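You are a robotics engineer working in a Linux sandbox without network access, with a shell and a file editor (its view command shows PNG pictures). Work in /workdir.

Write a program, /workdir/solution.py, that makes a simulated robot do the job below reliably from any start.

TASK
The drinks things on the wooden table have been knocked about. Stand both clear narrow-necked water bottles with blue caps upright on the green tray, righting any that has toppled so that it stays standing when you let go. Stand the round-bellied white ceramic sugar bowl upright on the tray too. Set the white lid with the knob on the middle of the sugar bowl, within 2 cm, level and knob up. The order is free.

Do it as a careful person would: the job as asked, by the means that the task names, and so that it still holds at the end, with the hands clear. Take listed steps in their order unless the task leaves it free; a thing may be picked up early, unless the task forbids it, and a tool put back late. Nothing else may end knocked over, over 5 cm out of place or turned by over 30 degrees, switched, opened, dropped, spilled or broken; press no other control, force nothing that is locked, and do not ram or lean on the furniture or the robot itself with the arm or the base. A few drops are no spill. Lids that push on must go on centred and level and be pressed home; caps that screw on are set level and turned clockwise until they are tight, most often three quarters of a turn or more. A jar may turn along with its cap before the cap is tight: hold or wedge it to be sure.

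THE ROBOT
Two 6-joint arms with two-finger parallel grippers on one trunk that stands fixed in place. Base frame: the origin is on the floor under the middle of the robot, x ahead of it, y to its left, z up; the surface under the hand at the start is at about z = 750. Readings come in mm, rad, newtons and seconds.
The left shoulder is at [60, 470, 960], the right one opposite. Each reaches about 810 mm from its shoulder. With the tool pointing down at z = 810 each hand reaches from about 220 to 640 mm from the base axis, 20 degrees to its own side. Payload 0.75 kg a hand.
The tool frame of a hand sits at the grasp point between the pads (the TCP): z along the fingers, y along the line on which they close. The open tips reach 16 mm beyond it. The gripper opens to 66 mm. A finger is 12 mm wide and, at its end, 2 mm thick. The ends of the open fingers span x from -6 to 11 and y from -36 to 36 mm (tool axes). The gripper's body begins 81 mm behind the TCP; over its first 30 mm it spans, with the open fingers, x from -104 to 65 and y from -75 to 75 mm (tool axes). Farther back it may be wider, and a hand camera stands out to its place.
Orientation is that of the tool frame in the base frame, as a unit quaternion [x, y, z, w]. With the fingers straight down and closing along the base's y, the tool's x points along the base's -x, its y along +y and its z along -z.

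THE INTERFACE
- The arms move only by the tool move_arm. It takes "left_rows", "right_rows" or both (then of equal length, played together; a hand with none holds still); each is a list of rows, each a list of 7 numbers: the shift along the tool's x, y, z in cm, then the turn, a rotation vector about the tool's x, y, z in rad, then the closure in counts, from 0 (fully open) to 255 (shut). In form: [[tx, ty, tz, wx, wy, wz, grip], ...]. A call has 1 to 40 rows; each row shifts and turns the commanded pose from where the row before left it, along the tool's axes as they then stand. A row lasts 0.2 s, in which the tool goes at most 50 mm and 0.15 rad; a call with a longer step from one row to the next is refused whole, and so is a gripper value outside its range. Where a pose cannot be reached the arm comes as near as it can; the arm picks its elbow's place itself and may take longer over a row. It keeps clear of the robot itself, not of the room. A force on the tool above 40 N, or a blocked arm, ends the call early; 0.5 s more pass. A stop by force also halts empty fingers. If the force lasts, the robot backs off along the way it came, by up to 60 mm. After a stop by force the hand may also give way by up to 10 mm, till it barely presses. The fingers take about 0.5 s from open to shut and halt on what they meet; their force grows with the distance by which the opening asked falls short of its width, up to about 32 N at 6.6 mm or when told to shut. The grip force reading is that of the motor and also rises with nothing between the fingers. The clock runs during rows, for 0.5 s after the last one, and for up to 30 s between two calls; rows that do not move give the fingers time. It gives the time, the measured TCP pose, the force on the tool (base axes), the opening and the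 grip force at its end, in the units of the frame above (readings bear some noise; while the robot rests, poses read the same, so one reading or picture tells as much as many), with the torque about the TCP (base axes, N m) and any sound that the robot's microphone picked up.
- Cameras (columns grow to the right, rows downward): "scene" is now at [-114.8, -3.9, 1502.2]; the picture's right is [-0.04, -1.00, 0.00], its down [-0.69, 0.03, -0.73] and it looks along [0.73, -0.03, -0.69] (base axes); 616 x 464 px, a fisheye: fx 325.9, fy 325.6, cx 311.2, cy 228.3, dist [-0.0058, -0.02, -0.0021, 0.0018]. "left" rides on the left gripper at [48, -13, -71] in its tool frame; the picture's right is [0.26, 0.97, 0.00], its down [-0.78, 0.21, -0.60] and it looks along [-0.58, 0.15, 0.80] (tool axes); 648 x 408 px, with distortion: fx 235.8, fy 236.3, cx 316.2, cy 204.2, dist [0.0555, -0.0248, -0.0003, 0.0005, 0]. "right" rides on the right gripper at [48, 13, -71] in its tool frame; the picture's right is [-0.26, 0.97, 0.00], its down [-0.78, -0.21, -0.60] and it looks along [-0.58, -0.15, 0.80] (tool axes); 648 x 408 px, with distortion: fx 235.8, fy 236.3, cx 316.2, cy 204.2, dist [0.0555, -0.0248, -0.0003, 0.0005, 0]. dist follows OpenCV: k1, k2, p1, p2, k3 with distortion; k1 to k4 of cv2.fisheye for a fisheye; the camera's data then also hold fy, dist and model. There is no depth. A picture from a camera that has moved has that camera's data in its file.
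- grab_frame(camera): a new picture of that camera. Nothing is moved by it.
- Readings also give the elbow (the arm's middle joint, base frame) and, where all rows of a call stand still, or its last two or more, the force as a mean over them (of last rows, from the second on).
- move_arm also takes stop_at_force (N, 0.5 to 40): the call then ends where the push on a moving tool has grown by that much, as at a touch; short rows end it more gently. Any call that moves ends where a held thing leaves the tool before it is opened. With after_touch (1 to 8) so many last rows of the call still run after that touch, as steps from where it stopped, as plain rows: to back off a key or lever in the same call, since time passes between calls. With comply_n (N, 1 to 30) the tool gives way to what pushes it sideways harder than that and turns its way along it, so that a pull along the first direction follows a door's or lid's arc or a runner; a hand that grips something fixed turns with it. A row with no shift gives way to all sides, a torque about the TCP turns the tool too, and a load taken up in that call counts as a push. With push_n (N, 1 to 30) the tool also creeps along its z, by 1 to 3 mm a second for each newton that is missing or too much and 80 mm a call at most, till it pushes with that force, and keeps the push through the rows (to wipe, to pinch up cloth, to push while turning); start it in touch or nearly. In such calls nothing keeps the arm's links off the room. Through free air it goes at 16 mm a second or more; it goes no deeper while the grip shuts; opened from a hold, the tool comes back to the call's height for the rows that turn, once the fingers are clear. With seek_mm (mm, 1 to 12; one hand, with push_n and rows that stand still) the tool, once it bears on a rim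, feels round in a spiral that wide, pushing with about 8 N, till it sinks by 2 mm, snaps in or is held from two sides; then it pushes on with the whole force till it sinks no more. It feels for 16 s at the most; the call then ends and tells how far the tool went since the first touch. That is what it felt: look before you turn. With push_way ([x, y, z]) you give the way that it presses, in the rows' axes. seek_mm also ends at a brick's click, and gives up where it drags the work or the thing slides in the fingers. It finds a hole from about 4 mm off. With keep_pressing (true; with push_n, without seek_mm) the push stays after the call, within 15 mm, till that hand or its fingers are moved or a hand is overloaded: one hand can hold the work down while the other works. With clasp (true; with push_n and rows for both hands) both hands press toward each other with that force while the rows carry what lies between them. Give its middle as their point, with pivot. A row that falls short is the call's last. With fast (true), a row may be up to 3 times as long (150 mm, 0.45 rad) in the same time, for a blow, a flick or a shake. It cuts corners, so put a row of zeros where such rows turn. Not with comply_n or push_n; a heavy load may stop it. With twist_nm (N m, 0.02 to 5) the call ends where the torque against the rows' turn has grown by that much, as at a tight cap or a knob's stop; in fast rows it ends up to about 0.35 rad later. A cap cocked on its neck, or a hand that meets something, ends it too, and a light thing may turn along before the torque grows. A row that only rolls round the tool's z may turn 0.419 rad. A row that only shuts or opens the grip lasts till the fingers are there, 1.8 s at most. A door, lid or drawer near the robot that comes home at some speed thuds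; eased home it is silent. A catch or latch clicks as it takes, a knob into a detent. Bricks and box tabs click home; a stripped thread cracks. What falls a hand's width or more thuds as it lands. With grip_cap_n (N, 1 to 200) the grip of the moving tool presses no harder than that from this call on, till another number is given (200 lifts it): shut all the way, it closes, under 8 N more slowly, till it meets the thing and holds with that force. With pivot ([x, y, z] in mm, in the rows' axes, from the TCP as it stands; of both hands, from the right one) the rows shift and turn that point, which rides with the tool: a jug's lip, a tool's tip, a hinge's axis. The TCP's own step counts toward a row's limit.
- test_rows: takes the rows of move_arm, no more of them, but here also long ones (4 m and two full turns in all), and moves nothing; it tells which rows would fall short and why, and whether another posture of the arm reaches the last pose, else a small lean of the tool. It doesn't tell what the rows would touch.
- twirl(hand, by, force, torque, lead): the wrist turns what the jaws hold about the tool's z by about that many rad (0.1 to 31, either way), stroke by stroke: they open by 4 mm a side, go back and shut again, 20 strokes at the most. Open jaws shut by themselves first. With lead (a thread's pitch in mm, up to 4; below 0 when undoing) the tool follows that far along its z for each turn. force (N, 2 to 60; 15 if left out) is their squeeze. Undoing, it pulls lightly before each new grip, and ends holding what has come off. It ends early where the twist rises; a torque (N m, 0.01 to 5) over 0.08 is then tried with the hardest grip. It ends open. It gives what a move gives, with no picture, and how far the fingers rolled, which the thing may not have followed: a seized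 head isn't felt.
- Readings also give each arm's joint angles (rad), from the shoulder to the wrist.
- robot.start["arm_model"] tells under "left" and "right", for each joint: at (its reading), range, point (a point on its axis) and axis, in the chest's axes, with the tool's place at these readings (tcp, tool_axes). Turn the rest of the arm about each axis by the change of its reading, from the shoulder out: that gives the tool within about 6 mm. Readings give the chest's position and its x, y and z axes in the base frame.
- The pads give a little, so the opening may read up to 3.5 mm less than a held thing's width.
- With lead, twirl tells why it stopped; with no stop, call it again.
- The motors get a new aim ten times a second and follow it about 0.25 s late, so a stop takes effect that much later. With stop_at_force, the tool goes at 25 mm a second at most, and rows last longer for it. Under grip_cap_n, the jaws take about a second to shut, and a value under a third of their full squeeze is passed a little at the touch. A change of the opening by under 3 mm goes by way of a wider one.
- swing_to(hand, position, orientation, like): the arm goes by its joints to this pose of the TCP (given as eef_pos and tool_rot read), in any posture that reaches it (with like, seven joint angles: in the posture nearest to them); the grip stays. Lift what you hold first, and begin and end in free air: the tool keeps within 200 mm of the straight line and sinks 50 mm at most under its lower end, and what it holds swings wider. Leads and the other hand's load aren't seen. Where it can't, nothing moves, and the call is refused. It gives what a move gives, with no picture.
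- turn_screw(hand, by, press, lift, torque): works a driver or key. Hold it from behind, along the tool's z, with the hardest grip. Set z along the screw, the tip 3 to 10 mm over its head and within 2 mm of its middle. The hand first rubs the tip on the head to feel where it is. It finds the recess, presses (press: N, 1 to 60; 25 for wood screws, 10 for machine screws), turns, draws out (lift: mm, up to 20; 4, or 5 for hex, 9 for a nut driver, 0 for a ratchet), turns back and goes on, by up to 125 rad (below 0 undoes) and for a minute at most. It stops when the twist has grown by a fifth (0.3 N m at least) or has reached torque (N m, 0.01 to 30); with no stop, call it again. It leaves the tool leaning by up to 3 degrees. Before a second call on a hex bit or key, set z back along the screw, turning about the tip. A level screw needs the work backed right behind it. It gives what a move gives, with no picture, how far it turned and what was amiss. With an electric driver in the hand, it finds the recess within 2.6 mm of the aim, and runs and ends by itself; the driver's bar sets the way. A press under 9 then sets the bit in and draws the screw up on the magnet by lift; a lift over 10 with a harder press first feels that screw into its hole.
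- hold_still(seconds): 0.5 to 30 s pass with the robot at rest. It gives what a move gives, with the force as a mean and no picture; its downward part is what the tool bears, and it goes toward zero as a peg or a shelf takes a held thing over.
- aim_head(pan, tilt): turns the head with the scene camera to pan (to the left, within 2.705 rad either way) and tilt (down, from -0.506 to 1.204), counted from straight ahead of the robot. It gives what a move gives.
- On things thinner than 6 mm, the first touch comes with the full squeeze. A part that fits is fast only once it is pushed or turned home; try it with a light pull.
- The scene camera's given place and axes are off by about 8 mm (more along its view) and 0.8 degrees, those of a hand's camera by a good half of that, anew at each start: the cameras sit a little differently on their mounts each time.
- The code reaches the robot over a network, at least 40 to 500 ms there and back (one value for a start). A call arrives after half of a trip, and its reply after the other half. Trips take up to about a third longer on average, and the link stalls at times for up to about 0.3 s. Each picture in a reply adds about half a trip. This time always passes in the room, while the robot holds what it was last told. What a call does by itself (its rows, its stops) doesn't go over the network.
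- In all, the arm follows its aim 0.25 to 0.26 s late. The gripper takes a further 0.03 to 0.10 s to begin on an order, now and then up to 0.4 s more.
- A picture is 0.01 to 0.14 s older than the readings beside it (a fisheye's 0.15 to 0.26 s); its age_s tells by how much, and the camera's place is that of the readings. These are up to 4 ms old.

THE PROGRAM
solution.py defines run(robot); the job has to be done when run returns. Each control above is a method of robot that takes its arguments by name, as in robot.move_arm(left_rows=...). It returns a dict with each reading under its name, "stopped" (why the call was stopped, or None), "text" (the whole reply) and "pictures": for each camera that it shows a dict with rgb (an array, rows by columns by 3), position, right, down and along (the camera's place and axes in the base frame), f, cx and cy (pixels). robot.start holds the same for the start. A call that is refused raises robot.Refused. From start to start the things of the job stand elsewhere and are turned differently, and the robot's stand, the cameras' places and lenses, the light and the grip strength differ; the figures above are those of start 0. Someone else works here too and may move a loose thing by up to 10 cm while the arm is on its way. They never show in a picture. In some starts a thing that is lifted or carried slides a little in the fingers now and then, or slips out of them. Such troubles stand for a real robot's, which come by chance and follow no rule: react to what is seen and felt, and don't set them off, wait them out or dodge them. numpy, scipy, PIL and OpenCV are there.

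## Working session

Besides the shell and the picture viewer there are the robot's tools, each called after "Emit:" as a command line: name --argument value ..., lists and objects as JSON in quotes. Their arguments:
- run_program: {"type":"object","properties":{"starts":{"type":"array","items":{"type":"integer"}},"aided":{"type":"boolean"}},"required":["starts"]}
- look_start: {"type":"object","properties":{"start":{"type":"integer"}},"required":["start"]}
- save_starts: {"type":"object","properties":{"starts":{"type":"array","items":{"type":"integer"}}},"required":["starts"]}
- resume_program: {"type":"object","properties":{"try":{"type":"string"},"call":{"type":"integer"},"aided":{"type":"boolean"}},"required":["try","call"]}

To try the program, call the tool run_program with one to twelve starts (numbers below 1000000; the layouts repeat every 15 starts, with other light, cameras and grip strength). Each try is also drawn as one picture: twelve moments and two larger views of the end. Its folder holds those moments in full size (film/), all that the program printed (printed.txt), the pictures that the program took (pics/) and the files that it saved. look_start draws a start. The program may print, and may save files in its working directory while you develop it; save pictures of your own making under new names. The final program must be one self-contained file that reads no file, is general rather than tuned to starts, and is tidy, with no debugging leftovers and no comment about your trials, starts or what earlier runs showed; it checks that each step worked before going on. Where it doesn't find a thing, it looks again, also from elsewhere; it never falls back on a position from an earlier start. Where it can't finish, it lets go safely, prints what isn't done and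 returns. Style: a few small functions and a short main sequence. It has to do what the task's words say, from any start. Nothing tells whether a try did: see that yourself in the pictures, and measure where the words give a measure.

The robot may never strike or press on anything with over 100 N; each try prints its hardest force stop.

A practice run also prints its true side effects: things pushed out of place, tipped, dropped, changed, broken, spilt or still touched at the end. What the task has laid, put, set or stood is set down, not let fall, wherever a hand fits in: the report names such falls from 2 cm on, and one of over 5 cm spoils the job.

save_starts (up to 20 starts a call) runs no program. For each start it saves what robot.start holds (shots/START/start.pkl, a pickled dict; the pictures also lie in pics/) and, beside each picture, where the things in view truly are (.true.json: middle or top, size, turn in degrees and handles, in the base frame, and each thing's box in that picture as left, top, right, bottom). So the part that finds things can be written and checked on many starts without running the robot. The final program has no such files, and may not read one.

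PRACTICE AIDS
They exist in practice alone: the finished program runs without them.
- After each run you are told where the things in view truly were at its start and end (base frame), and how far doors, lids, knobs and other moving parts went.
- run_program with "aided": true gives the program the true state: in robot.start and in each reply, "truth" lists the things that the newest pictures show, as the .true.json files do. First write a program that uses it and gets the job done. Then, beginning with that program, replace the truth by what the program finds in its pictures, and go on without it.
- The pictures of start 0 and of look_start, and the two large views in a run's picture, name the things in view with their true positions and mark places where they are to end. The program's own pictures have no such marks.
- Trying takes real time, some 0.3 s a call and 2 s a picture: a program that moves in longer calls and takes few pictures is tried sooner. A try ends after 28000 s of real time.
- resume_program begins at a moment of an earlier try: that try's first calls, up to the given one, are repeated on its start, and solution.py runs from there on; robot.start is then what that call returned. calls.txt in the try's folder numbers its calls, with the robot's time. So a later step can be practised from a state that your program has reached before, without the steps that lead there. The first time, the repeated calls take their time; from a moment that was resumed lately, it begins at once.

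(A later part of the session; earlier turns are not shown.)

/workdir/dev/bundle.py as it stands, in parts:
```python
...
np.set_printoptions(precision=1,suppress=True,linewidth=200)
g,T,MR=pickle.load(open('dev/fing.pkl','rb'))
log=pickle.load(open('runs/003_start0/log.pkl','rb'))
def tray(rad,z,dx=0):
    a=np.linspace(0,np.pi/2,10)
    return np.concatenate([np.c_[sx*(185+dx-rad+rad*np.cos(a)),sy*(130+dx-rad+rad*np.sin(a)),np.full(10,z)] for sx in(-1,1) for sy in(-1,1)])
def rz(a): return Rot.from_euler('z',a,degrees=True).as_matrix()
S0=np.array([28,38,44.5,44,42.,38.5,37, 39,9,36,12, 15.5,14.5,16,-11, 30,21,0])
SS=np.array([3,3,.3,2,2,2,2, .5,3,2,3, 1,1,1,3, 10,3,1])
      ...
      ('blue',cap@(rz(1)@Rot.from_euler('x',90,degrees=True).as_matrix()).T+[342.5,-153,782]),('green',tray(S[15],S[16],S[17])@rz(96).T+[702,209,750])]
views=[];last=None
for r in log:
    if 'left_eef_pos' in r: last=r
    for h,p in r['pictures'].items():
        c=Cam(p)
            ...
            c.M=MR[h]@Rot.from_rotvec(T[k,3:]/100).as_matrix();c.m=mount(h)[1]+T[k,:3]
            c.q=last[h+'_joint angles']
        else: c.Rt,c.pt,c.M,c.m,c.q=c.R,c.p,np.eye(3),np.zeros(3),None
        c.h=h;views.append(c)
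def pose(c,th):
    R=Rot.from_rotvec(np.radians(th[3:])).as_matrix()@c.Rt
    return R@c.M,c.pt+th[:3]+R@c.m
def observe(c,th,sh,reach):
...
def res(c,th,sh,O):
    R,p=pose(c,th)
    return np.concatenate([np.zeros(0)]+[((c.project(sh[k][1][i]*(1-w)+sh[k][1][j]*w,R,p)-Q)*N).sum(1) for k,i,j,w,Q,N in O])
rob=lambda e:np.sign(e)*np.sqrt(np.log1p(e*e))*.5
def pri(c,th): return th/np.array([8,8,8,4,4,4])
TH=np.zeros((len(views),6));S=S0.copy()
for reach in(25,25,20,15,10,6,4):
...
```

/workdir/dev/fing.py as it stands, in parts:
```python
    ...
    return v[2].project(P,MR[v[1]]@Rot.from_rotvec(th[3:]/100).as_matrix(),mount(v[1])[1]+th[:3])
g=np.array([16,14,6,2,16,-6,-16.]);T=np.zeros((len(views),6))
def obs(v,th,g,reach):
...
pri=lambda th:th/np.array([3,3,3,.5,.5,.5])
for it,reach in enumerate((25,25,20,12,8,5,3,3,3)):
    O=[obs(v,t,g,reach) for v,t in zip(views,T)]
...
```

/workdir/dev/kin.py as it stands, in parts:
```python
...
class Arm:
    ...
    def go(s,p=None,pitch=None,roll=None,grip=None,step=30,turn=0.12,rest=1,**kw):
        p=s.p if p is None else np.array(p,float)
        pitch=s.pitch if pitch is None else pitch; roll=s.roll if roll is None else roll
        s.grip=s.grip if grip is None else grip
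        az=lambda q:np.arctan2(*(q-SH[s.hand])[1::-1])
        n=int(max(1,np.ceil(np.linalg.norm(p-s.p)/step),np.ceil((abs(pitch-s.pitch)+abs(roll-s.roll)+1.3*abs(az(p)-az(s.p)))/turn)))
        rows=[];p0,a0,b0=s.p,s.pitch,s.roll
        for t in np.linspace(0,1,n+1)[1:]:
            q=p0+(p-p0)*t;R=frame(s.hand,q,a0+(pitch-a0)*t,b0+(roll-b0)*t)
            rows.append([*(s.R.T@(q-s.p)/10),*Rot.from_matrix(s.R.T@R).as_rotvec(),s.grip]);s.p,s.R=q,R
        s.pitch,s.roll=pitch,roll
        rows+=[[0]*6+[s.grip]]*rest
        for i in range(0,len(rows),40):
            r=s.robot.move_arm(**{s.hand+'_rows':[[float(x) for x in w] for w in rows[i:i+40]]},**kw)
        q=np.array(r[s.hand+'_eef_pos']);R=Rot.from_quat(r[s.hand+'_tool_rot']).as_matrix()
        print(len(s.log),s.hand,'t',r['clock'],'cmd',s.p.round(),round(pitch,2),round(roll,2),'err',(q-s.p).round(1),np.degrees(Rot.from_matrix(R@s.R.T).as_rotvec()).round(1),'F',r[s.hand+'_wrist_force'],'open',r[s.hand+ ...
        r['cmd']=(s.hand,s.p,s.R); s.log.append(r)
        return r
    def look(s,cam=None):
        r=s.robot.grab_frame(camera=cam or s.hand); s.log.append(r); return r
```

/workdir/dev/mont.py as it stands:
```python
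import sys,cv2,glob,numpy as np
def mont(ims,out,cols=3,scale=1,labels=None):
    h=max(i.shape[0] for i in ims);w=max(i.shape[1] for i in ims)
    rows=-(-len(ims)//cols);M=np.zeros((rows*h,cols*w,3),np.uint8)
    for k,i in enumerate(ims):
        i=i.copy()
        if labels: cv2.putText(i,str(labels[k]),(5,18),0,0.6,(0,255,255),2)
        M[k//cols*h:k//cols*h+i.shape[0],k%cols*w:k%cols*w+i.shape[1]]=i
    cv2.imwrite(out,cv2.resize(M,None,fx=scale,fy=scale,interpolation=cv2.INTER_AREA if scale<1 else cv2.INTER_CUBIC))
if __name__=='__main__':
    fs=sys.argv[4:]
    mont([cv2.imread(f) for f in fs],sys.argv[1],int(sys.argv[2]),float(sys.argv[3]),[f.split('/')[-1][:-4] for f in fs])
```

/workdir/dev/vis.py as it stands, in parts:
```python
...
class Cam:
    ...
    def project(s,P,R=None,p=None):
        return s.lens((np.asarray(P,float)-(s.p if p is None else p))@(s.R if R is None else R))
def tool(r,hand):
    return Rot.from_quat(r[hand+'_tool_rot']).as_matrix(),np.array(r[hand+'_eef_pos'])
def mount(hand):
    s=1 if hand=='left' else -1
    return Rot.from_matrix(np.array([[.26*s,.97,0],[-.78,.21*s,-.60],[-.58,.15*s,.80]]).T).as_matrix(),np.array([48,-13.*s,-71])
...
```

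View /workdir/v/a.png

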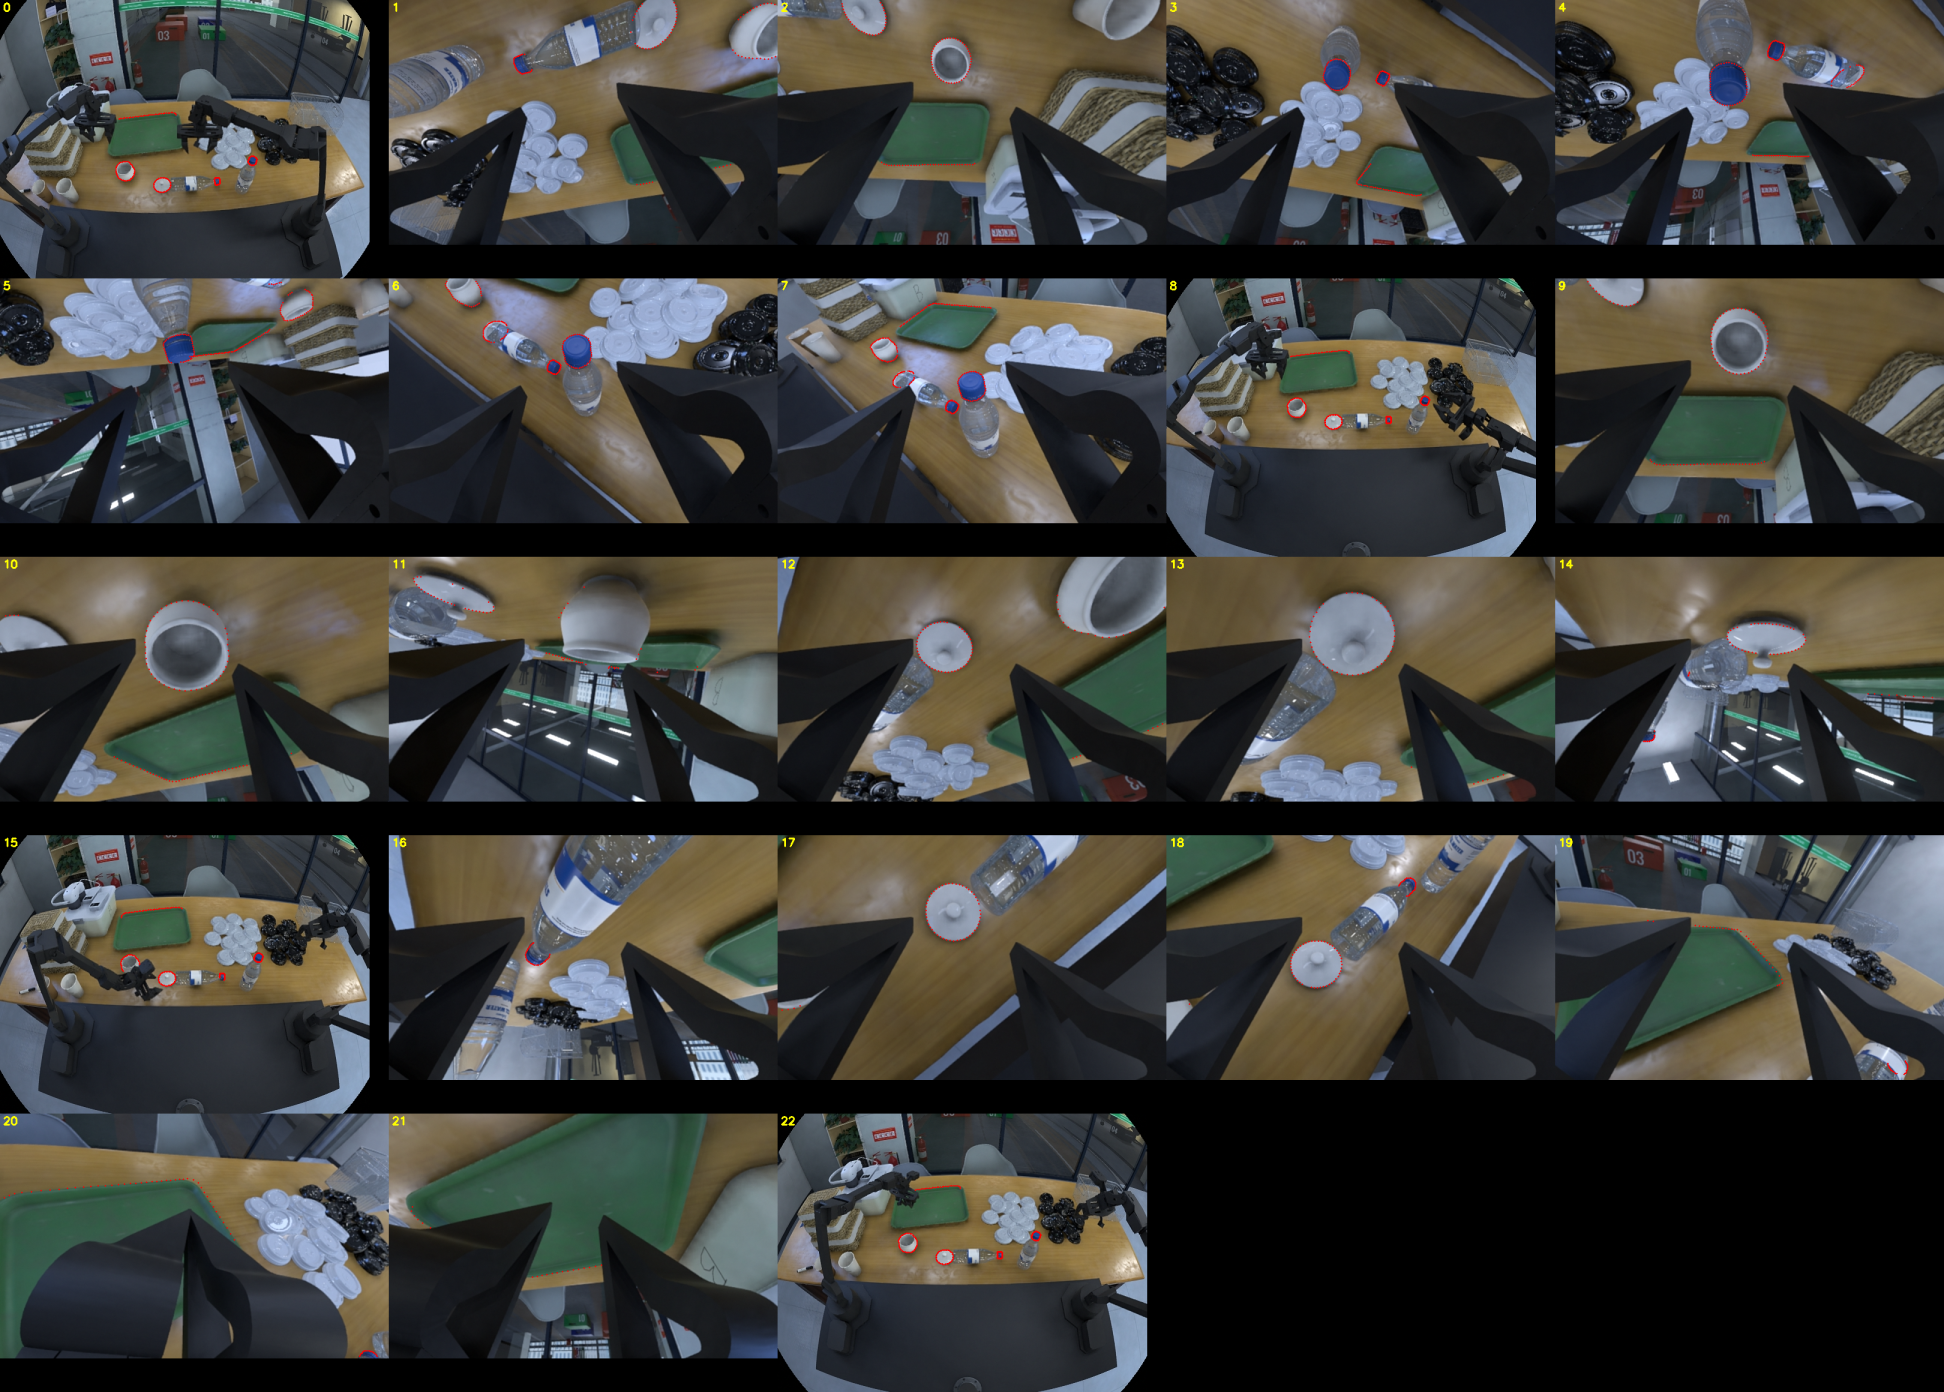

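```bash
cd /workdir; cat > solution.py <<'EOF'
import sys,os,pickle
sys.path.insert(0,'/workdir/dev')
from kin import *
def run(robot):
    log=[robot.start]
    L,R=Arm(robot,'left',log),Arm(robot,'right',log)
    r=robot.aim_head(pan=0,tilt=0.95)
    R.go(R.p*[1,1,0]+[0,0,1080])
    L.go([330,330,1100],pitch=0.2)
    R.go([330,-480,1100],roll=0,pitch=0.2);R.look('scene')
    for p,a,b in [([330,250,1050],0,0),([330,250,1050],-.2,-.8),([300,200,1000],-.1,.5),([300,200,1000],-.1,0),([300,220,930],0,0),([300,220,930],.3,0),([350,150,1000],0,1.5),
        ([350,150,1000],.5,2.9),([300,250,1000],1,2.9),([300,250,980],1.3,2.9),([330,230,980],1.55,2.9),([330,230,980],1.55,2.5),([330,230,980],1.55,2.9),([450,200,980],1.2,2.9),([450,200,980],.8,2.9),([450,200,980],.8,1.5),([450,200,980],.3,0),([500,250,950],.0,-1.5),([400,250,1000],.8,-2.9),([300,300,1000],1.2,-2.9)]:
        L.go(p,a,b);L.look()
    L.go([330,450,1150],pitch=0.2,roll=0)
    for p,a,b in [([300,-150,1080],0,0),([300,-100,1080],-.1,.8),([300,-100,1080],-.1,0),([300,-100,1080],0,-1.5),([300,-150,1050],.5,-2.9),([250,-250,1050],1,-2.9),([250,-250,1050],1.4,-2.9),([250,-250,1050],1.4,-2.5),([250,-250,1050],1.4,-2.9),([380,-50,1030],1.2,-2.9),([380,-50,1030],.5,-1.5),([380,-50,1030],.1,0),([380,-50,1030],.5,1.5),([300,-150,1050],1,2.9)]:
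        R.go(p,a,b);R.look()
    pickle.dump(log,open('log.pkl','wb'))
EOF
sed -i 's/^        print(len(s.log)/        0 and print(len(s.log)/' dev/kin.py
```

```text
(no output)
```

Emit:
run_program --starts '[0,15,30]' --aided false

```text
start 0: the program ran to its end; ended at 113 s after 74 calls; force stops 0; side effects: none; picture: runs/004_start0/film.png
truly, at the start (base frame, mm): water bottle middle [340.0, -50.0, 782.0], turned 1.0 degrees; canteen tray top [702.0, 209.0, 754.0], turned 96.0 degrees; water bottle middle [314.0, -265.0, 856.0], turned 145.0 degrees; sugar bowl middle [409.0, 275.0, 782.0], turned -71.0 degrees; sugar bowl lid middle [351.0, 98.0, 768.0], turned -90.0 degrees; lid middle [314.0, -265.0, 960.0], turned 145.0 degrees; lid middle [343.0, -153.0, 782.0], turned 1.0 degrees; cup lid middle [478.0, -190.0, 765.0], turned -68.0 degrees; cup lid middle [478.0, -190.0, 759.0], turned 75.0 degrees; cup lid middle [481.0, -252.0, 782.0], turned -161.0 degrees; cup lid middle [567.0, -216.0, 771.0], turned -166.0 degrees; cup lid middle [478.0, -285.0, 759.0], turned 123.0 degrees; cup lid middle [609.0, -133.0, 765.0], turned -143.0 degrees; cup lid middle [609.0, -133.0, 759.0], turned 141.0 degrees; paper cup middle [270.0, 540.0, 805.0], turned -110.0 degrees; cup lid middle [582.0, -274.0, 799.0], turned -157.0 degrees
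truly, at the end (base frame, mm): water bottle middle [340.0, -50.0, 782.0], turned 1.0 degrees; canteen tray top [702.0, 209.0, 754.0], turned 96.0 degrees; water bottle middle [314.0, -265.0, 856.0], turned 145.0 degrees; sugar bowl middle [409.0, 275.0, 782.0], turned -71.0 degrees; sugar bowl lid middle [351.0, 98.0, 768.0], turned -90.0 degrees; lid middle [314.0, -265.0, 960.0], turned 145.0 degrees; lid middle [343.0, -153.0, 782.0], turned 1.0 degrees; cup lid middle [478.0, -190.0, 765.0], turned -68.0 degrees; cup lid middle [481.0, -252.0, 782.0], turned -161.0 degrees; cup lid middle [478.0, -190.0, 759.0], turned 75.0 degrees; small basket lid middle [500.0, 746.0, 1036.0], turned -88.0 degrees; paper cup middle [270.0, 540.0, 805.0], turned -110.0 degrees; cup lid middle [478.0, -285.0, 759.0], turned 123.0 degrees; small lidded basket middle [500.0, 746.0, 992.0], turned -88.0 degrees; medium basket lid middle [500.0, 738.0, 948.0], turned -94.0 degrees; cup lid middle [567.0, -216.0, 771.0], turned -166.0 degrees
truly, parts that move: near box clip turns from 0 (shut) to 100 (open) degrees: -0 at the start, -0 to -0 on the way, -0 at the end

start 15: the program ran to its end; ended at 118 s after 74 calls; force stops 0; side effects: none; picture: runs/004_start15/film.png
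truly, at the start (base frame, mm): water bottle middle [340.0, -50.0, 782.0], turned 1.0 degrees; canteen tray top [702.0, 209.0, 754.0], turned 96.0 degrees; water bottle middle [314.0, -265.0, 856.0], turned 145.0 degrees; sugar bowl middle [409.0, 275.0, 782.0], turned -71.0 degrees; sugar bowl lid middle [351.0, 98.0, 768.0], turned -90.0 degrees; lid middle [314.0, -265.0, 960.0], turned 145.0 degrees; lid middle [343.0, -153.0, 782.0], turned 1.0 degrees; cup lid middle [478.0, -190.0, 765.0], turned -68.0 degrees; cup lid middle [478.0, -190.0, 759.0], turned 75.0 degrees; cup lid middle [481.0, -252.0, 782.0], turned -161.0 degrees; cup lid middle [478.0, -285.0, 759.0], turned 123.0 degrees; cup lid middle [567.0, -216.0, 771.0], turned -166.0 degrees; cup lid middle [609.0, -133.0, 765.0], turned -143.0 degrees; cup lid middle [609.0, -133.0, 759.0], turned 141.0 degrees; cup lid middle [582.0, -274.0, 799.0], turned -157.0 degrees; cup lid middle [590.0, -238.0, 759.0], turned -179.0 degrees
truly, at the end (base frame, mm): water bottle middle [340.0, -50.0, 782.0], turned 1.0 degrees; canteen tray top [702.0, 209.0, 754.0], turned 96.0 degrees; water bottle middle [314.0, -265.0, 856.0], turned 145.0 degrees; sugar bowl middle [409.0, 275.0, 782.0], turned -71.0 degrees; sugar bowl lid middle [351.0, 98.0, 768.0], turned -90.0 degrees; lid middle [314.0, -265.0, 960.0], turned 145.0 degrees; lid middle [343.0, -153.0, 782.0], turned 1.0 degrees; cup lid middle [478.0, -190.0, 765.0], turned -68.0 degrees; cup lid middle [481.0, -252.0, 782.0], turned -161.0 degrees; cup lid middle [478.0, -190.0, 759.0], turned 75.0 degrees; small basket lid middle [500.0, 746.0, 1036.0], turned -88.0 degrees; paper cup middle [270.0, 540.0, 805.0], turned -110.0 degrees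; cup lid middle [478.0, -285.0, 759.0], turned 123.0 degrees; small lidded basket middle [500.0, 746.0, 992.0], turned -88.0 degrees; medium basket lid middle [500.0, 738.0, 948.0], turned -94.0 degrees; cup lid middle [567.0, -216.0, 771.0], turned -166.0 degrees
truly, parts that move: near box clip turns from 0 (shut) to 100 (open) degrees: -0 at the start, -0 to -0 on the way, -0 at the end

start 30: the program ran to its end; ended at 125 s after 74 calls; force stops 0; side effects: none; picture: runs/004_start30/film.png
truly, at the start (base frame, mm): water bottle middle [340.0, -50.0, 782.0], turned 1.0 degrees; canteen tray top [702.0, 209.0, 754.0], turned 96.0 degrees; water bottle middle [314.0, -265.0, 856.0], turned 145.0 degrees; sugar bowl middle [409.0, 275.0, 782.0], turned -71.0 degrees; sugar bowl lid middle [351.0, 98.0, 768.0], turned -90.0 degrees; lid middle [314.0, -265.0, 960.0], turned 145.0 degrees; lid middle [343.0, -153.0, 782.0], turned 1.0 degrees; cup lid middle [478.0, -190.0, 765.0], turned -68.0 degrees; cup lid middle [478.0, -190.0, 759.0], turned 75.0 degrees; cup lid middle [481.0, -252.0, 782.0], turned -161.0 degrees; cup lid middle [567.0, -216.0, 771.0], turned -166.0 degrees; cup lid middle [609.0, -133.0, 765.0], turned -143.0 degrees; cup lid middle [609.0, -133.0, 759.0], turned 141.0 degrees; cup lid middle [478.0, -285.0, 759.0], turned 123.0 degrees; cup lid middle [582.0, -274.0, 799.0], turned -157.0 degrees; cup lid middle [590.0, -238.0, 759.0], turned -179.0 degrees
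truly, at the end (base frame, mm): water bottle middle [340.0, -50.0, 782.0], turned 1.0 degrees; canteen tray top [702.0, 209.0, 754.0], turned 96.0 degrees; water bottle middle [314.0, -265.0, 856.0], turned 145.0 degrees; sugar bowl middle [409.0, 275.0, 782.0], turned -71.0 degrees; sugar bowl lid middle [351.0, 98.0, 768.0], turned -90.0 degrees; lid middle [314.0, -265.0, 960.0], turned 145.0 degrees; lid middle [343.0, -153.0, 782.0], turned 1.0 degrees; cup lid middle [478.0, -190.0, 765.0], turned -68.0 degrees; cup lid middle [481.0, -252.0, 782.0], turned -161.0 degrees; cup lid middle [478.0, -190.0, 759.0], turned 75.0 degrees; small basket lid middle [500.0, 746.0, 1036.0], turned -88.0 degrees; paper cup middle [270.0, 540.0, 805.0], turned -110.0 degrees; cup lid middle [478.0, -285.0, 759.0], turned 123.0 degrees; small lidded basket middle [500.0, 746.0, 992.0], turned -88.0 degrees; medium basket lid middle [500.0, 738.0, 948.0], turned -94.0 degrees; cup lid middle [567.0, -216.0, 771.0], turned -166.0 degrees
truly, parts that move: near box clip turns from 0 (shut) to 100 (open) degrees: -0 at the start, -0 to -0 on the way, -0 at the end
```

```bash
cd /workdir; cat >> dev/vis.py <<'EOF'
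SH={'left':np.array([60.,470,960]),'right':np.array([60.,-470,960])}
def rot(v): return Rot.from_rotvec(v).as_matrix()
def chain(hand,q):
    """q: 6 angles in own convention (z, y, y, roll, y, roll)"""
    R=rot([0,0,q[0]])@rot([0,q[1],0]);p=SH[hand]+R@[60,0,300]
    R=R@rot([0,q[2],0]);p=p+R@[0,0,300]
    R=R@rot([0,0,q[3]])@rot([0,q[4],0])@rot([0,0,q[5]])
    return R,p+R@[0,0,200]
def own(hand,q):
    s=-1 if hand=='left' else 1
    return np.array([s*q[0],q[1],q[3],s*q[4],q[5],s*q[6]])
EOF
cat > dev/bundle2.py <<'EOF'
import sys,pickle; sys.path.insert(0,'dev')
from vis import *
from mont import mont
from scipy.optimize import least_squares
np.set_printoptions(precision=1,suppress=True,linewidth=200)
src=open('dev/fing.py').read()
exec(src[src.index('# shape'):src.index('g=np.array')]);exec(src[src.index('def obs'):src.index('for it,reach')].replace('def res','def fres').replace('pri=','fpri='))
g,T,MR=pickle.load(open('dev/fing.pkl','rb'))
src=open('dev/bundle.py').read()
exec(src[src.index('def tray'):src.index('views=[]')]);exec(src[src.index('def pose'):src.index('TH=np.zeros')])
_shapes=shapes
def shapes(S):
    sh=_shapes(S);sh[4]=('green',np.r_[tray(S[15],S[16],S[17]),tray(S[15]-10,2,S[18])]@rz(96).T+[702,209,750]);return sh
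S=np.array([28.4,38.6,44.5,44,42.,39.3,38.8, 39.2,8,36.5,11.3, 14.9,13.8,15.6,-12, 30,22,0,-12]);S0=S.copy();SS=np.r_[SS,3];SS[16]=1
def feature(rgb,kind):
    r,g,b=rgb[...,0],rgb[...,1],rgb[...,2]
    return {'white':lambda:np.minimum(r,b),'blue':lambda:b-r,'green':lambda:150*(g-r)/(g+r+10),'dark':lambda:-np.maximum(r,b)}[kind]()
run=sys.argv[1]
log=pickle.load(open(f'runs/{run}/log.pkl','rb'))
views=[];last=None
for r in log:
    if 'left_eef_pos' in r: last=r
    for h,p in r['pictures'].items():
        c=Cam(p);c.h=h
        if h!='scene':
            c.Rt=c.R@MR[h].T;c.pt=c.p-c.Rt@mount(h)[1];c.q=own(h,last[h+'_joint angles']);views.append(c)
for h in MR:
    V=[(0,h,c) for c in views if c.h==h][:6];th=np.zeros(6)
    for reach in(25,20,12,8,5,3,3):
        O=[obs(v,th,g,reach) for v in V]
        th=least_squares(lambda t:np.r_[np.concatenate([rob(fres(v,t,g,o)/max(.3,reach/8)) for v,o in zip(V,O)])/2,fpri(t)],th).x
    print(h,'mount',th)
    for c in views:
        if c.h==h: c.M=MR[h]@Rot.from_rotvec(th[3:]/100).as_matrix();c.m=mount(h)[1]+th[:3]
print('fk check',np.abs([chain(c.h,c.q)[1]-c.pt for c in views]).max(0))
def pred(c,d):
    R0,p0=chain(c.h,c.q);R1,p1=chain(c.h,c.q+np.radians(d[:6]))
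    return np.r_[p1-p0,np.degrees(Rot.from_matrix(R1@R0.T).as_rotvec())]
D={h:np.zeros(6) for h in MR};sh=shapes(S)
for rnd,reaches in enumerate(((25,25,15,10,6,4),(20,12,8,5,3),(10,6,4,3))):
    TH=[];O=[];J=[]
    for c in views:
        t0=pred(c,D[c.h]);t=t0
        for reach in reaches:
            o=observe(c,t,sh,reach)
            r=least_squares(lambda t:np.r_[rob(res(c,t,sh,o)/(reach/6)),pri(c,t-t0)],t,max_nfev=15);t=r.x
        TH.append(t);O.append(o);J.append(np.sqrt(np.diag(np.linalg.inv(r.jac.T@r.jac))))
    for h in MR:
        D[h]=least_squares(lambda d:np.concatenate([d/6]+[rob((pred(c,d)-t)/np.hypot(j,[3,3,3,1,1,1]))*2 for c,t,j in zip(views,TH,J) if c.h==h]),D[h]).x
    print(D)
ims=[]
for k,c in enumerate(views):
    e=res(c,TH[k],sh,O[k]);d=TH[k]-pred(c,D[c.h]);Z=rot([0,0,c.q[0]])
    if len(sys.argv)>2:print(k,c.h[0],c.q,'dp',Z.T@TH[k][:3],'rot',Z.T@TH[k][3:],'| left over',Z.T@d[:3],Z.T@d[3:],'sd',J[k][:3].max().round(1),J[k][3:].max().round(1),len(e),np.median(abs(e)).round(2))
    im=c.pic['rgb'][...,::-1].copy();R,p=pose(c,TH[k])
    for kk,i,j,w,Q,N in O[k]:
        for q in c.project(sh[kk][1][i]*(1-w)+sh[kk][1][j]*w,R,p): cv2.circle(im,tuple(q.round().astype(int)),1,(0,0,255),-1)
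    ims.append(im)
pickle.dump([(c.h,c.q,t,j,np.median(abs(res(c,t,sh,o)))) for c,t,j,o in zip(views,TH,J,O)],open(f'dev/err_{run}.pkl','wb'))
mont(ims,'v/a.png',6,.5,list(range(len(ims))))
EOF
python3 dev/bundle2.py 004_start15;python3 dev/bundle2.py 004_start30; python3 dev/bundle2.py 004_start0 v | sed 's/  */ /g'
```

```text
left mount [ 0.7 -0.2  3.1  0.5 -0.5 -0.8]
right mount [ 3.9  1.1 -5.3  0.3  0.2  1. ]
fk check [1.6 1.5 1.7]
{'left': array([-1.5,  0.8, -0.5,  3.3, -1.2,  3.9]), 'right': array([-0.1, -0.2,  0.5,  1.5, -2.5,  1.1])}
{'left': array([-1.6,  0.7, -0.4,  3.4, -1.3,  4. ]), 'right': array([-0.1, -0.2,  0.5,  1.5, -2.4,  1.1])}
{'left': array([-1.6,  0.6, -0.3,  3.3, -1.3,  4. ]), 'right': array([-0.2, -0.1,  0.4,  1.5, -2.3,  0.9])}
left mount [ 0.2  4.2  1.7  0.2  0.2 -0.1]
right mount [-0.3 -2.7  2.6  0.   0.3  0.6]
fk check [1.5 1.5 1.3]
{'left': array([-1.4,  0.5, -0.3,  3.3, -1.1,  3.8]), 'right': array([ 0. , -0.2,  0.7,  1.5, -2.6,  1.2])}
{'left': array([-1.4,  0.5, -0.3,  3.4, -1.2,  3.9]), 'right': array([ 0. , -0.2,  0.6,  1.4, -2.5,  1.2])}
{'left': array([-1.4,  0.5, -0.2,  3.4, -1.3,  3.9]), 'right': array([ 0. , -0.2,  0.7,  1.5, -2.6,  1.1])}
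left mount [-0.3 3.4 4.7 -0.4 -0.5 0.1]
right mount [-0.5 5.1 0.2 0.1 0.6 1. ]
fk check [1.9 1.4 1.2]
{'left': array([-1.6, 0.6, -0.3, 3.1, -1.3, 4.1]), 'right': array([ 0. , -0.2, 0.6, 1.2, -2.5, 1.4])}
{'left': array([-1.7, 0.4, -0.2, 3.3, -1.4, 4.1]), 'right': array([ 0.1, -0.1, 0.5, 1.2, -2.4, 1.4])}
{'left': array([-1.7, 0.4, -0.2, 3.4, -1.4, 4.1]), 'right': array([-0. , -0.1, 0.5, 1.2, -2.3, 1.3])}
0 r [1. 0.5 1. 0. 1.6 1. ] dp [ 7.6 2.6 -1.1] rot [ 1.4 -1.4 -1. ] | left over [ 1.3 -1.6 0.5] [0.2 0.4 0.3] sd 1.4 0.3 106 0.2
1 l [-0.6 -0.1 1.6 -0. 1.6 -0.5] dp [11.1 4.6 -2. ] rot [ 3. -0.6 -5.8] | left over [ 4.6 3.4 -0.6] [-0.4 0.4 0.1] sd 1.3 0.2 117 0.14
2 l [-0.7 -0. 1.7 0. 1.5 -0. ] dp [10.5 4.2 -1.5] rot [ 2.8 -0.9 -6. ] | left over [ 4.1 3.3 -0.1] [-0.6 0.1 0. ] sd 1.9 0.4 115 0.17
3 l [-0.7 0.1 1.5 0. 1.7 -0.8] dp [10.4 5.4 -1.8] rot [ 2. -0.7 -5.9] | left over [4. 4.6 0.7] [-0.6 0.4 -0. ] sd 1.4 0.3 133 0.18
4 l [-0.8 0.1 1.7 0. 1.5 0.5] dp [ 8.5 3.2 -0.9] rot [ 1.8 -1.1 -6.5] | left over [2.2 2.8 1.1] [-1.1 -0.1 -0. ] sd 0.7 0.1 153 0.15
5 l [-0.8 0.1 1.7 0. 1.5 0. ] dp [ 8.4 3.3 -1. ] rot [ 2.1 -1.3 -6.5] | left over [2.1 2.9 1. ] [-0.8 -0.2 -0.1] sd 1.6 0.3 113 0.19
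6 l [-0.8 0.1 1.9 0. 1.1 -0. ] dp [ 8.5 -0.8 0.6] rot [ 2.5 -0.6 -7.2] | left over [ 2.6 -0.6 2.4] [-0.4 0.4 0.2] sd 0.9 0.2 108 0.23
7 l [-0.8 -0.1 2.2 0. 0.8 -0. ] dp [ 6.8 -4. 1.9] rot [ 4. -1.3 -7.4] | left over [ 1.1 -1.3 2. ] [-0. -0.1 -0. ] sd 1.0 0.2 93 0.24
8 l [-0.8 0.2 1.4 0. 1.4 1.5] dp [ 4.6 -3.7 -2.7] rot [ 3.3 -1.7 -6. ] | left over [-1.5 -2. -0.7] [-0. -0.6 0.4] sd 6.3 1.5 48 0.11
9 l [-0.8 -0. 1.9 0. 0.8 2.9] dp [ 2.6 -5.5 -1.5] rot [ 5.1 -1.5 -6.6] | left over [-3. -0.2 -1.8] [-0. -0.4 -0.1] sd 6.8 1.6 90 0.12
10 l [-0.8 -0.6 2.6 0.2 0.1 2.7] dp [ 0.7 -11.1 4. ] rot [ 6.2 -1.1 -6.3] | left over [-3. -1.2 1. ] [-0.1 0.1 -0.6] sd 1.9 0.2 134 0.23
11 l [-0.7 -0.4 2.8 -0. -0.6 2.9] dp [ 4.1 -19.3 0.6] rot [ 7.4 -1.8 -7. ] | left over [ 2.3 -2.7 -2.7] [ 1.2 -0.5 -1.8] sd 6.7 0.8 32 0.31
12 l [-0.7 -0.1 2.8 0. -1.1 2.9] dp [ -0.5 -21.1 3.3] rot [ 5.1 -0.9 -5.6] | left over [-0.7 0.7 0.4] [-0.2 0.4 -0.6] sd 0.8 0.1 156 0.19
13 l [-0.7 -0. 2.8 -0. -1.2 2.5] dp [ -1.4 -21.3 3.1] rot [ 5. -1.1 -5.3] | left over [-1.7 0.6 0.2] [-0.4 0.2 -0.5] sd 1.5 0.3 83 0.13
14 l [-0.7 -0. 2.8 0. -1.2 2.9] dp [ -0.6 -21.1 3.4] rot [ 5.1 -0.9 -5.5] | left over [-0.8 0.8 0.5] [-0.2 0.4 -0.6] sd 0.7 0.1 152 0.24
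15 l [-0.6 0. 2.3 0. -0.4 2.9] dp [ 4.3 -17.9 0.5] rot [ 6.3 0.5 -4.9] | left over [ 2.2 1.3 -1.5] [0. 1.8 0.7] sd 0.6 0.1 110 0.24
16 l [-0.6 0. 2. -0. 0.3 2.9] dp [ -3.8 -17.4 2.1] rot [ 5.9 -2.1 -7.2] | left over [-8.1 -5.9 1. ] [ 0.1 -1. -1. ] sd 1.5 0.4 120 0.19
17 l [-0.6 0. 2. 0. 0.3 1.5] dp [ -0.6 -14.4 5.1] rot [ 6.4 -2. -6.5] | left over [-4.9 -2.9 3.9] [ 0.6 -0.8 -0.3] sd 4.1 0.5 81 0.23
18 l [-0.6 0.2 1.6 -0. 1. 0. ] dp [ 1.4 3.2 -16.6] rot [ 5.3 -2.3 -6.4] | left over [ -4.4 7.9 -15.7] [ 0.8 -1.2 0. ] sd 7.1 0.8 36 0.18
19 l [-0.5 0.5 1.2 -0. 1.4 -1.5] dp [ 4.9 -6.3 -3.6] rot [ 3.3 -0.9 -10.1] | left over [-0.9 -2.7 -1. ] [-0. 0.2 -3.6] sd 1.5 0.4 55 0.15
20 l [-0.6 -0.2 2.2 -0. 0.3 -2.9] dp [ 4.1 -6. -0.6] rot [ 5.4 -0.3 -6.1] | left over [-0.4 3. -2.2] [-0.5 0.9 0. ] sd 0.8 0.2 127 0.3
21 l [-0.6 -0.7 2.8 -0. -0.2 -2.9] dp [ 2.2 -17. 4.3] rot [ 5.5 -0.6 -7.3] | left over [-0.3 -5.4 0.8] [-1.2 0.6 -2.3] sd 1.0 0.1 155 0.12
22 r [ 0.9 0.1 1.3 0. 1.7 -0. ] dp [8.4 7. 1.7] rot [ 0.9 -1.7 -1.8] | left over [2. 2.8 3.3] [-0.3 0.1 -0.6] sd 1.2 0.2 149 0.36
23 r [ 1. 0.4 1. -0. 1.9 0.8] dp [ 4.3 7.1 -2.4] rot [ 0.2 -2.5 -0.6] | left over [-2.4 3.1 -0.2] [-0.9 -0.6 0.4] sd 1.1 0.2 181 0.22
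24 r [1. 0.4 1. 0. 1.9 0. ] dp [9.6 1.4 0.7] rot [ 1.5 -2. -0.8] | left over [ 3. -2.6 2.9] [ 0.4 -0.1 0.2] sd 1.8 0.3 169 0.24
25 r [ 1. 0.3 1.1 0. 1.7 -1.5] dp [ 1.5 7.6 -4.2] rot [ 1.1 -3.9 -0.6] | left over [-5.1 3.4 -2.4] [-0.1 -2. 0.5] sd 5.0 0.8 71 0.13
26 r [ 0.9 -0.2 1.9 0. 0.9 -2.9] dp [-0.6 5.9 0.8] rot [ 1.8 -3.2 -0.5] | left over [-5.6 2.6 -0.5] [-0. -1.3 0.8] sd 2.3 0.5 86 0.18
27 r [ 0.8 -0.8 2.5 0. 0.4 -2.9] dp [ 5.1 -1.9 8.1] rot [ 3.3 -1.6 -0.6] | left over [ 2.3 -3.1 4.6] [1.1 0.2 0.4] sd 3.8 0.5 91 0.16
28 r [ 0.8 -0.8 2.8 -0. -0.3 -2.9] dp [ 4.3 -6.5 4.7] rot [ 3. -0.2 1. ] | left over [ 4.6 -5.6 0.3] [0.6 1.7 1.5] sd 6.1 0.6 57 0.2
29 r [ 0.9 -0.8 2.8 0. -0.3 -2.5] dp [-1.7 8.4 7.2] rot [ 2.9 -2.4 1.7] | left over [-1.4 9.7 2.8] [ 0.6 -0.5 2.3] sd 1.6 0.2 115 0.16
30 r [ 0.9 -0.8 2.8 -0. -0.3 -2.9] dp [-0.6 -1.9 6.1] rot [ 2.1 -1.6 -0.4] | left over [-0.3 -0.8 1.6] [-0.2 0.3 0.2] sd 2.3 0.2 144 0.14
31 r [ 0.9 0.1 2. 0. -0.2 -2.9] dp [ 1.4 -7.6 2. ] rot [ 2.9 -2.1 -0.2] | left over [ 0.6 -6.6 -2.6] [ 0.7 -0.2 0.9] sd 1.8 0.2 140 0.21
32 r [ 0.9 0.2 1.4 0. 1. -1.5] dp [ 5.7 -0.8 2.1] rot [ 2.8 -2.6 -0.6] | left over [ 0.6 -4.2 0.6] [ 1. -0.7 0.6] sd 3.5 0.5 113 0.25
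33 r [ 0.9 0.6 0.8 0. 1.6 -0. ] dp [ 8.6 7.3 -2.4] rot [ 0.7 -1.8 -2.1] | left over [ 2.1 3.1 -1.6] [-0.6 0.1 -1.1] sd 2.0 0.3 99 0.14
34 r [0.9 0.3 1.4 0. 1. 1.5] dp [ 4.2 1.5 -3. ] rot [ 1. -1.3 -1.5] | left over [-1. -1.9 -4.4] [-0.8 0.6 -0.2] sd 2.2 0.4 68 0.11
35 r [ 0.9 -0.4 2.3 0. 0.2 2.9] dp [-3.4 -2.6 -1.9] rot [ 3.4 -2.9 -0.3] | left over [-5.8 -3.3 -5.5] [ 1.3 -1. 0.8] sd 1.7 0.2 177 0.43
```

```bash
cd /workdir; cat > dev/fric.py <<'EOF'
import sys,pickle; sys.path.insert(0,'dev')
from vis import *
from scipy.optimize import least_squares
np.set_printoptions(precision=2,suppress=True,linewidth=200)
for run in('004_start0','004_start30'):
  log=pickle.load(open(f'runs/{run}/log.pkl','rb'))
  prev={h:own(h,log[0][h+'_joint angles']) for h in SH};A=[];E=[];C=[]
  for i,r in enumerate(log):
    if 'cmd' in r:
        h,p,R=r['cmd'];q=own(h,r[h+'_joint angles'])
        qc=least_squares(lambda q:np.r_[chain(h,q)[1]-p,300*Rot.from_matrix(chain(h,q)[0]@R.T).as_rotvec()],q*[1,1,1,0,1,1]).x
        A.append(np.r_[qc-prev[h],np.degrees(q-qc)]);prev[h]=qc
        E.append(chain(h,q)[1]-r[h+'_eef_pos'])
        if i+1<len(log) and h in log[i+1]['pictures']:
            Rt,pt=tool(r,h);C.append(Rt.T@(log[i+1]['pictures'][h]['position']-pt))
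  A=np.array(A);print('fk-read',np.mean(E,0),np.std(E,0),'mount',np.std(C[:18],0),np.mean(C[:18],0))
  for j in range(6):
    u,d=A[A[:,j]>.04,6+j],A[A[:,j]<-.04,6+j]
    print(j,'up',np.round([u.mean(),u.std()],2) if len(u) else '','down',np.round([d.mean(),d.std()],2) if len(d) else '','all',A[:,6+j].std().round(2))
  if run=='004_start0':
    for j in (1,2,4): print(j,np.c_[A[:20,j],A[:20,6+j]].T)
EOF
python3 dev/fric.py; ls -la --time-style=full-iso runs/004_start*/solution.py runs/004_start*/film.png | cut -c30-
```

```text
fk-read [ 0.35 -0.01 -0.07] [0.27 0.4  0.42] mount [0.56 1.15 0.16] [ 48.08 -12.86 -70.44]
0 up [-0.17  0.44] down [-0.29  0.61] all 0.39
1 up [-0.69  0.3 ] down [0.97 0.5 ] all 0.87
2 up [-0.35  0.25] down [0.53 0.38] all 0.49
3 up  down  all 1.63
4 up [-0.3   0.23] down [0.28 0.49] all 0.45
5 up [-0.32  0.25] down [0.15 0.53] all 1.67
1 [[ 0.09 -0.24 -1.04  0.27  0.13 -0.01  0.   -0.04 -0.17  0.37 -0.29 -0.53  0.15  0.37 -0.   -0.    0.07 -0.01  0.    0.2 ]
 [-1.18  0.88  0.91 -0.62 -0.61 -0.24 -0.24  1.49  1.1  -0.32  1.34  0.6  -0.59 -1.4  -0.59 -0.48 -0.48  0.3   0.3  -0.48]]
2 [[-0.44  0.14  1.29 -0.12 -0.15  0.17  0.    0.29  0.23 -0.76  0.47  0.71  0.22 -0.04 -0.    0.   -0.5  -0.26 -0.   -0.45]
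 [ 1.25 -0.43  0.11  0.51  0.27 -0.54 -0.31 -0.56 -0.42  0.32 -0.39 -0.64 -0.5   0.1  -0.02 -0.02  0.45  0.69  0.18  0.38]]
4 [[ 0.35 -0.1  -0.46  0.05  0.22 -0.26 -0.   -0.35 -0.36  0.68 -0.68 -0.68 -0.67 -0.58  0.    0.    0.78  0.67 -0.    0.75]
 [-0.64  0.43 -0.13 -0.38 -0.43  0.35  0.06  0.7   0.55 -0.26  0.33  0.81  0.32  1.49  0.12  0.52 -0.18 -0.23  0.17 -0.22]]
fk-read [ 0.31 -0.02 -0.16] [0.29 0.49 0.47] mount [0.62 1.1  0.21] [ 47.55 -12.77 -70.37]
0 up [-0.01  0.45] down [-0.23  0.66] all 0.38
1 up [-0.82  0.43] down [0.8  0.42] all 0.86
2 up [0.27 0.66] down [1.21 0.92] all 0.89
3 up  down  all 1.57
4 up [-0.93  0.69] down [-0.31  0.81] all 0.89
5 up [-0.33  0.54] down [-0.01  0.58] all 1.59
001 1970-01-01 00:00:00.000000000 +0000 runs/004_start0/film.png
338 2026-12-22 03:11:13.156107905 +0000 runs/004_start0/solution.py
400 1970-01-01 00:00:00.000000000 +0000 runs/004_start15/film.png
338 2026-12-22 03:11:12.053397485 +0000 runs/004_start15/solution.py
751 1970-01-01 00:00:00.000000000 +0000 runs/004_start30/film.png
338 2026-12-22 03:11:13.059170108 +0000 runs/004_start30/solution.py
```

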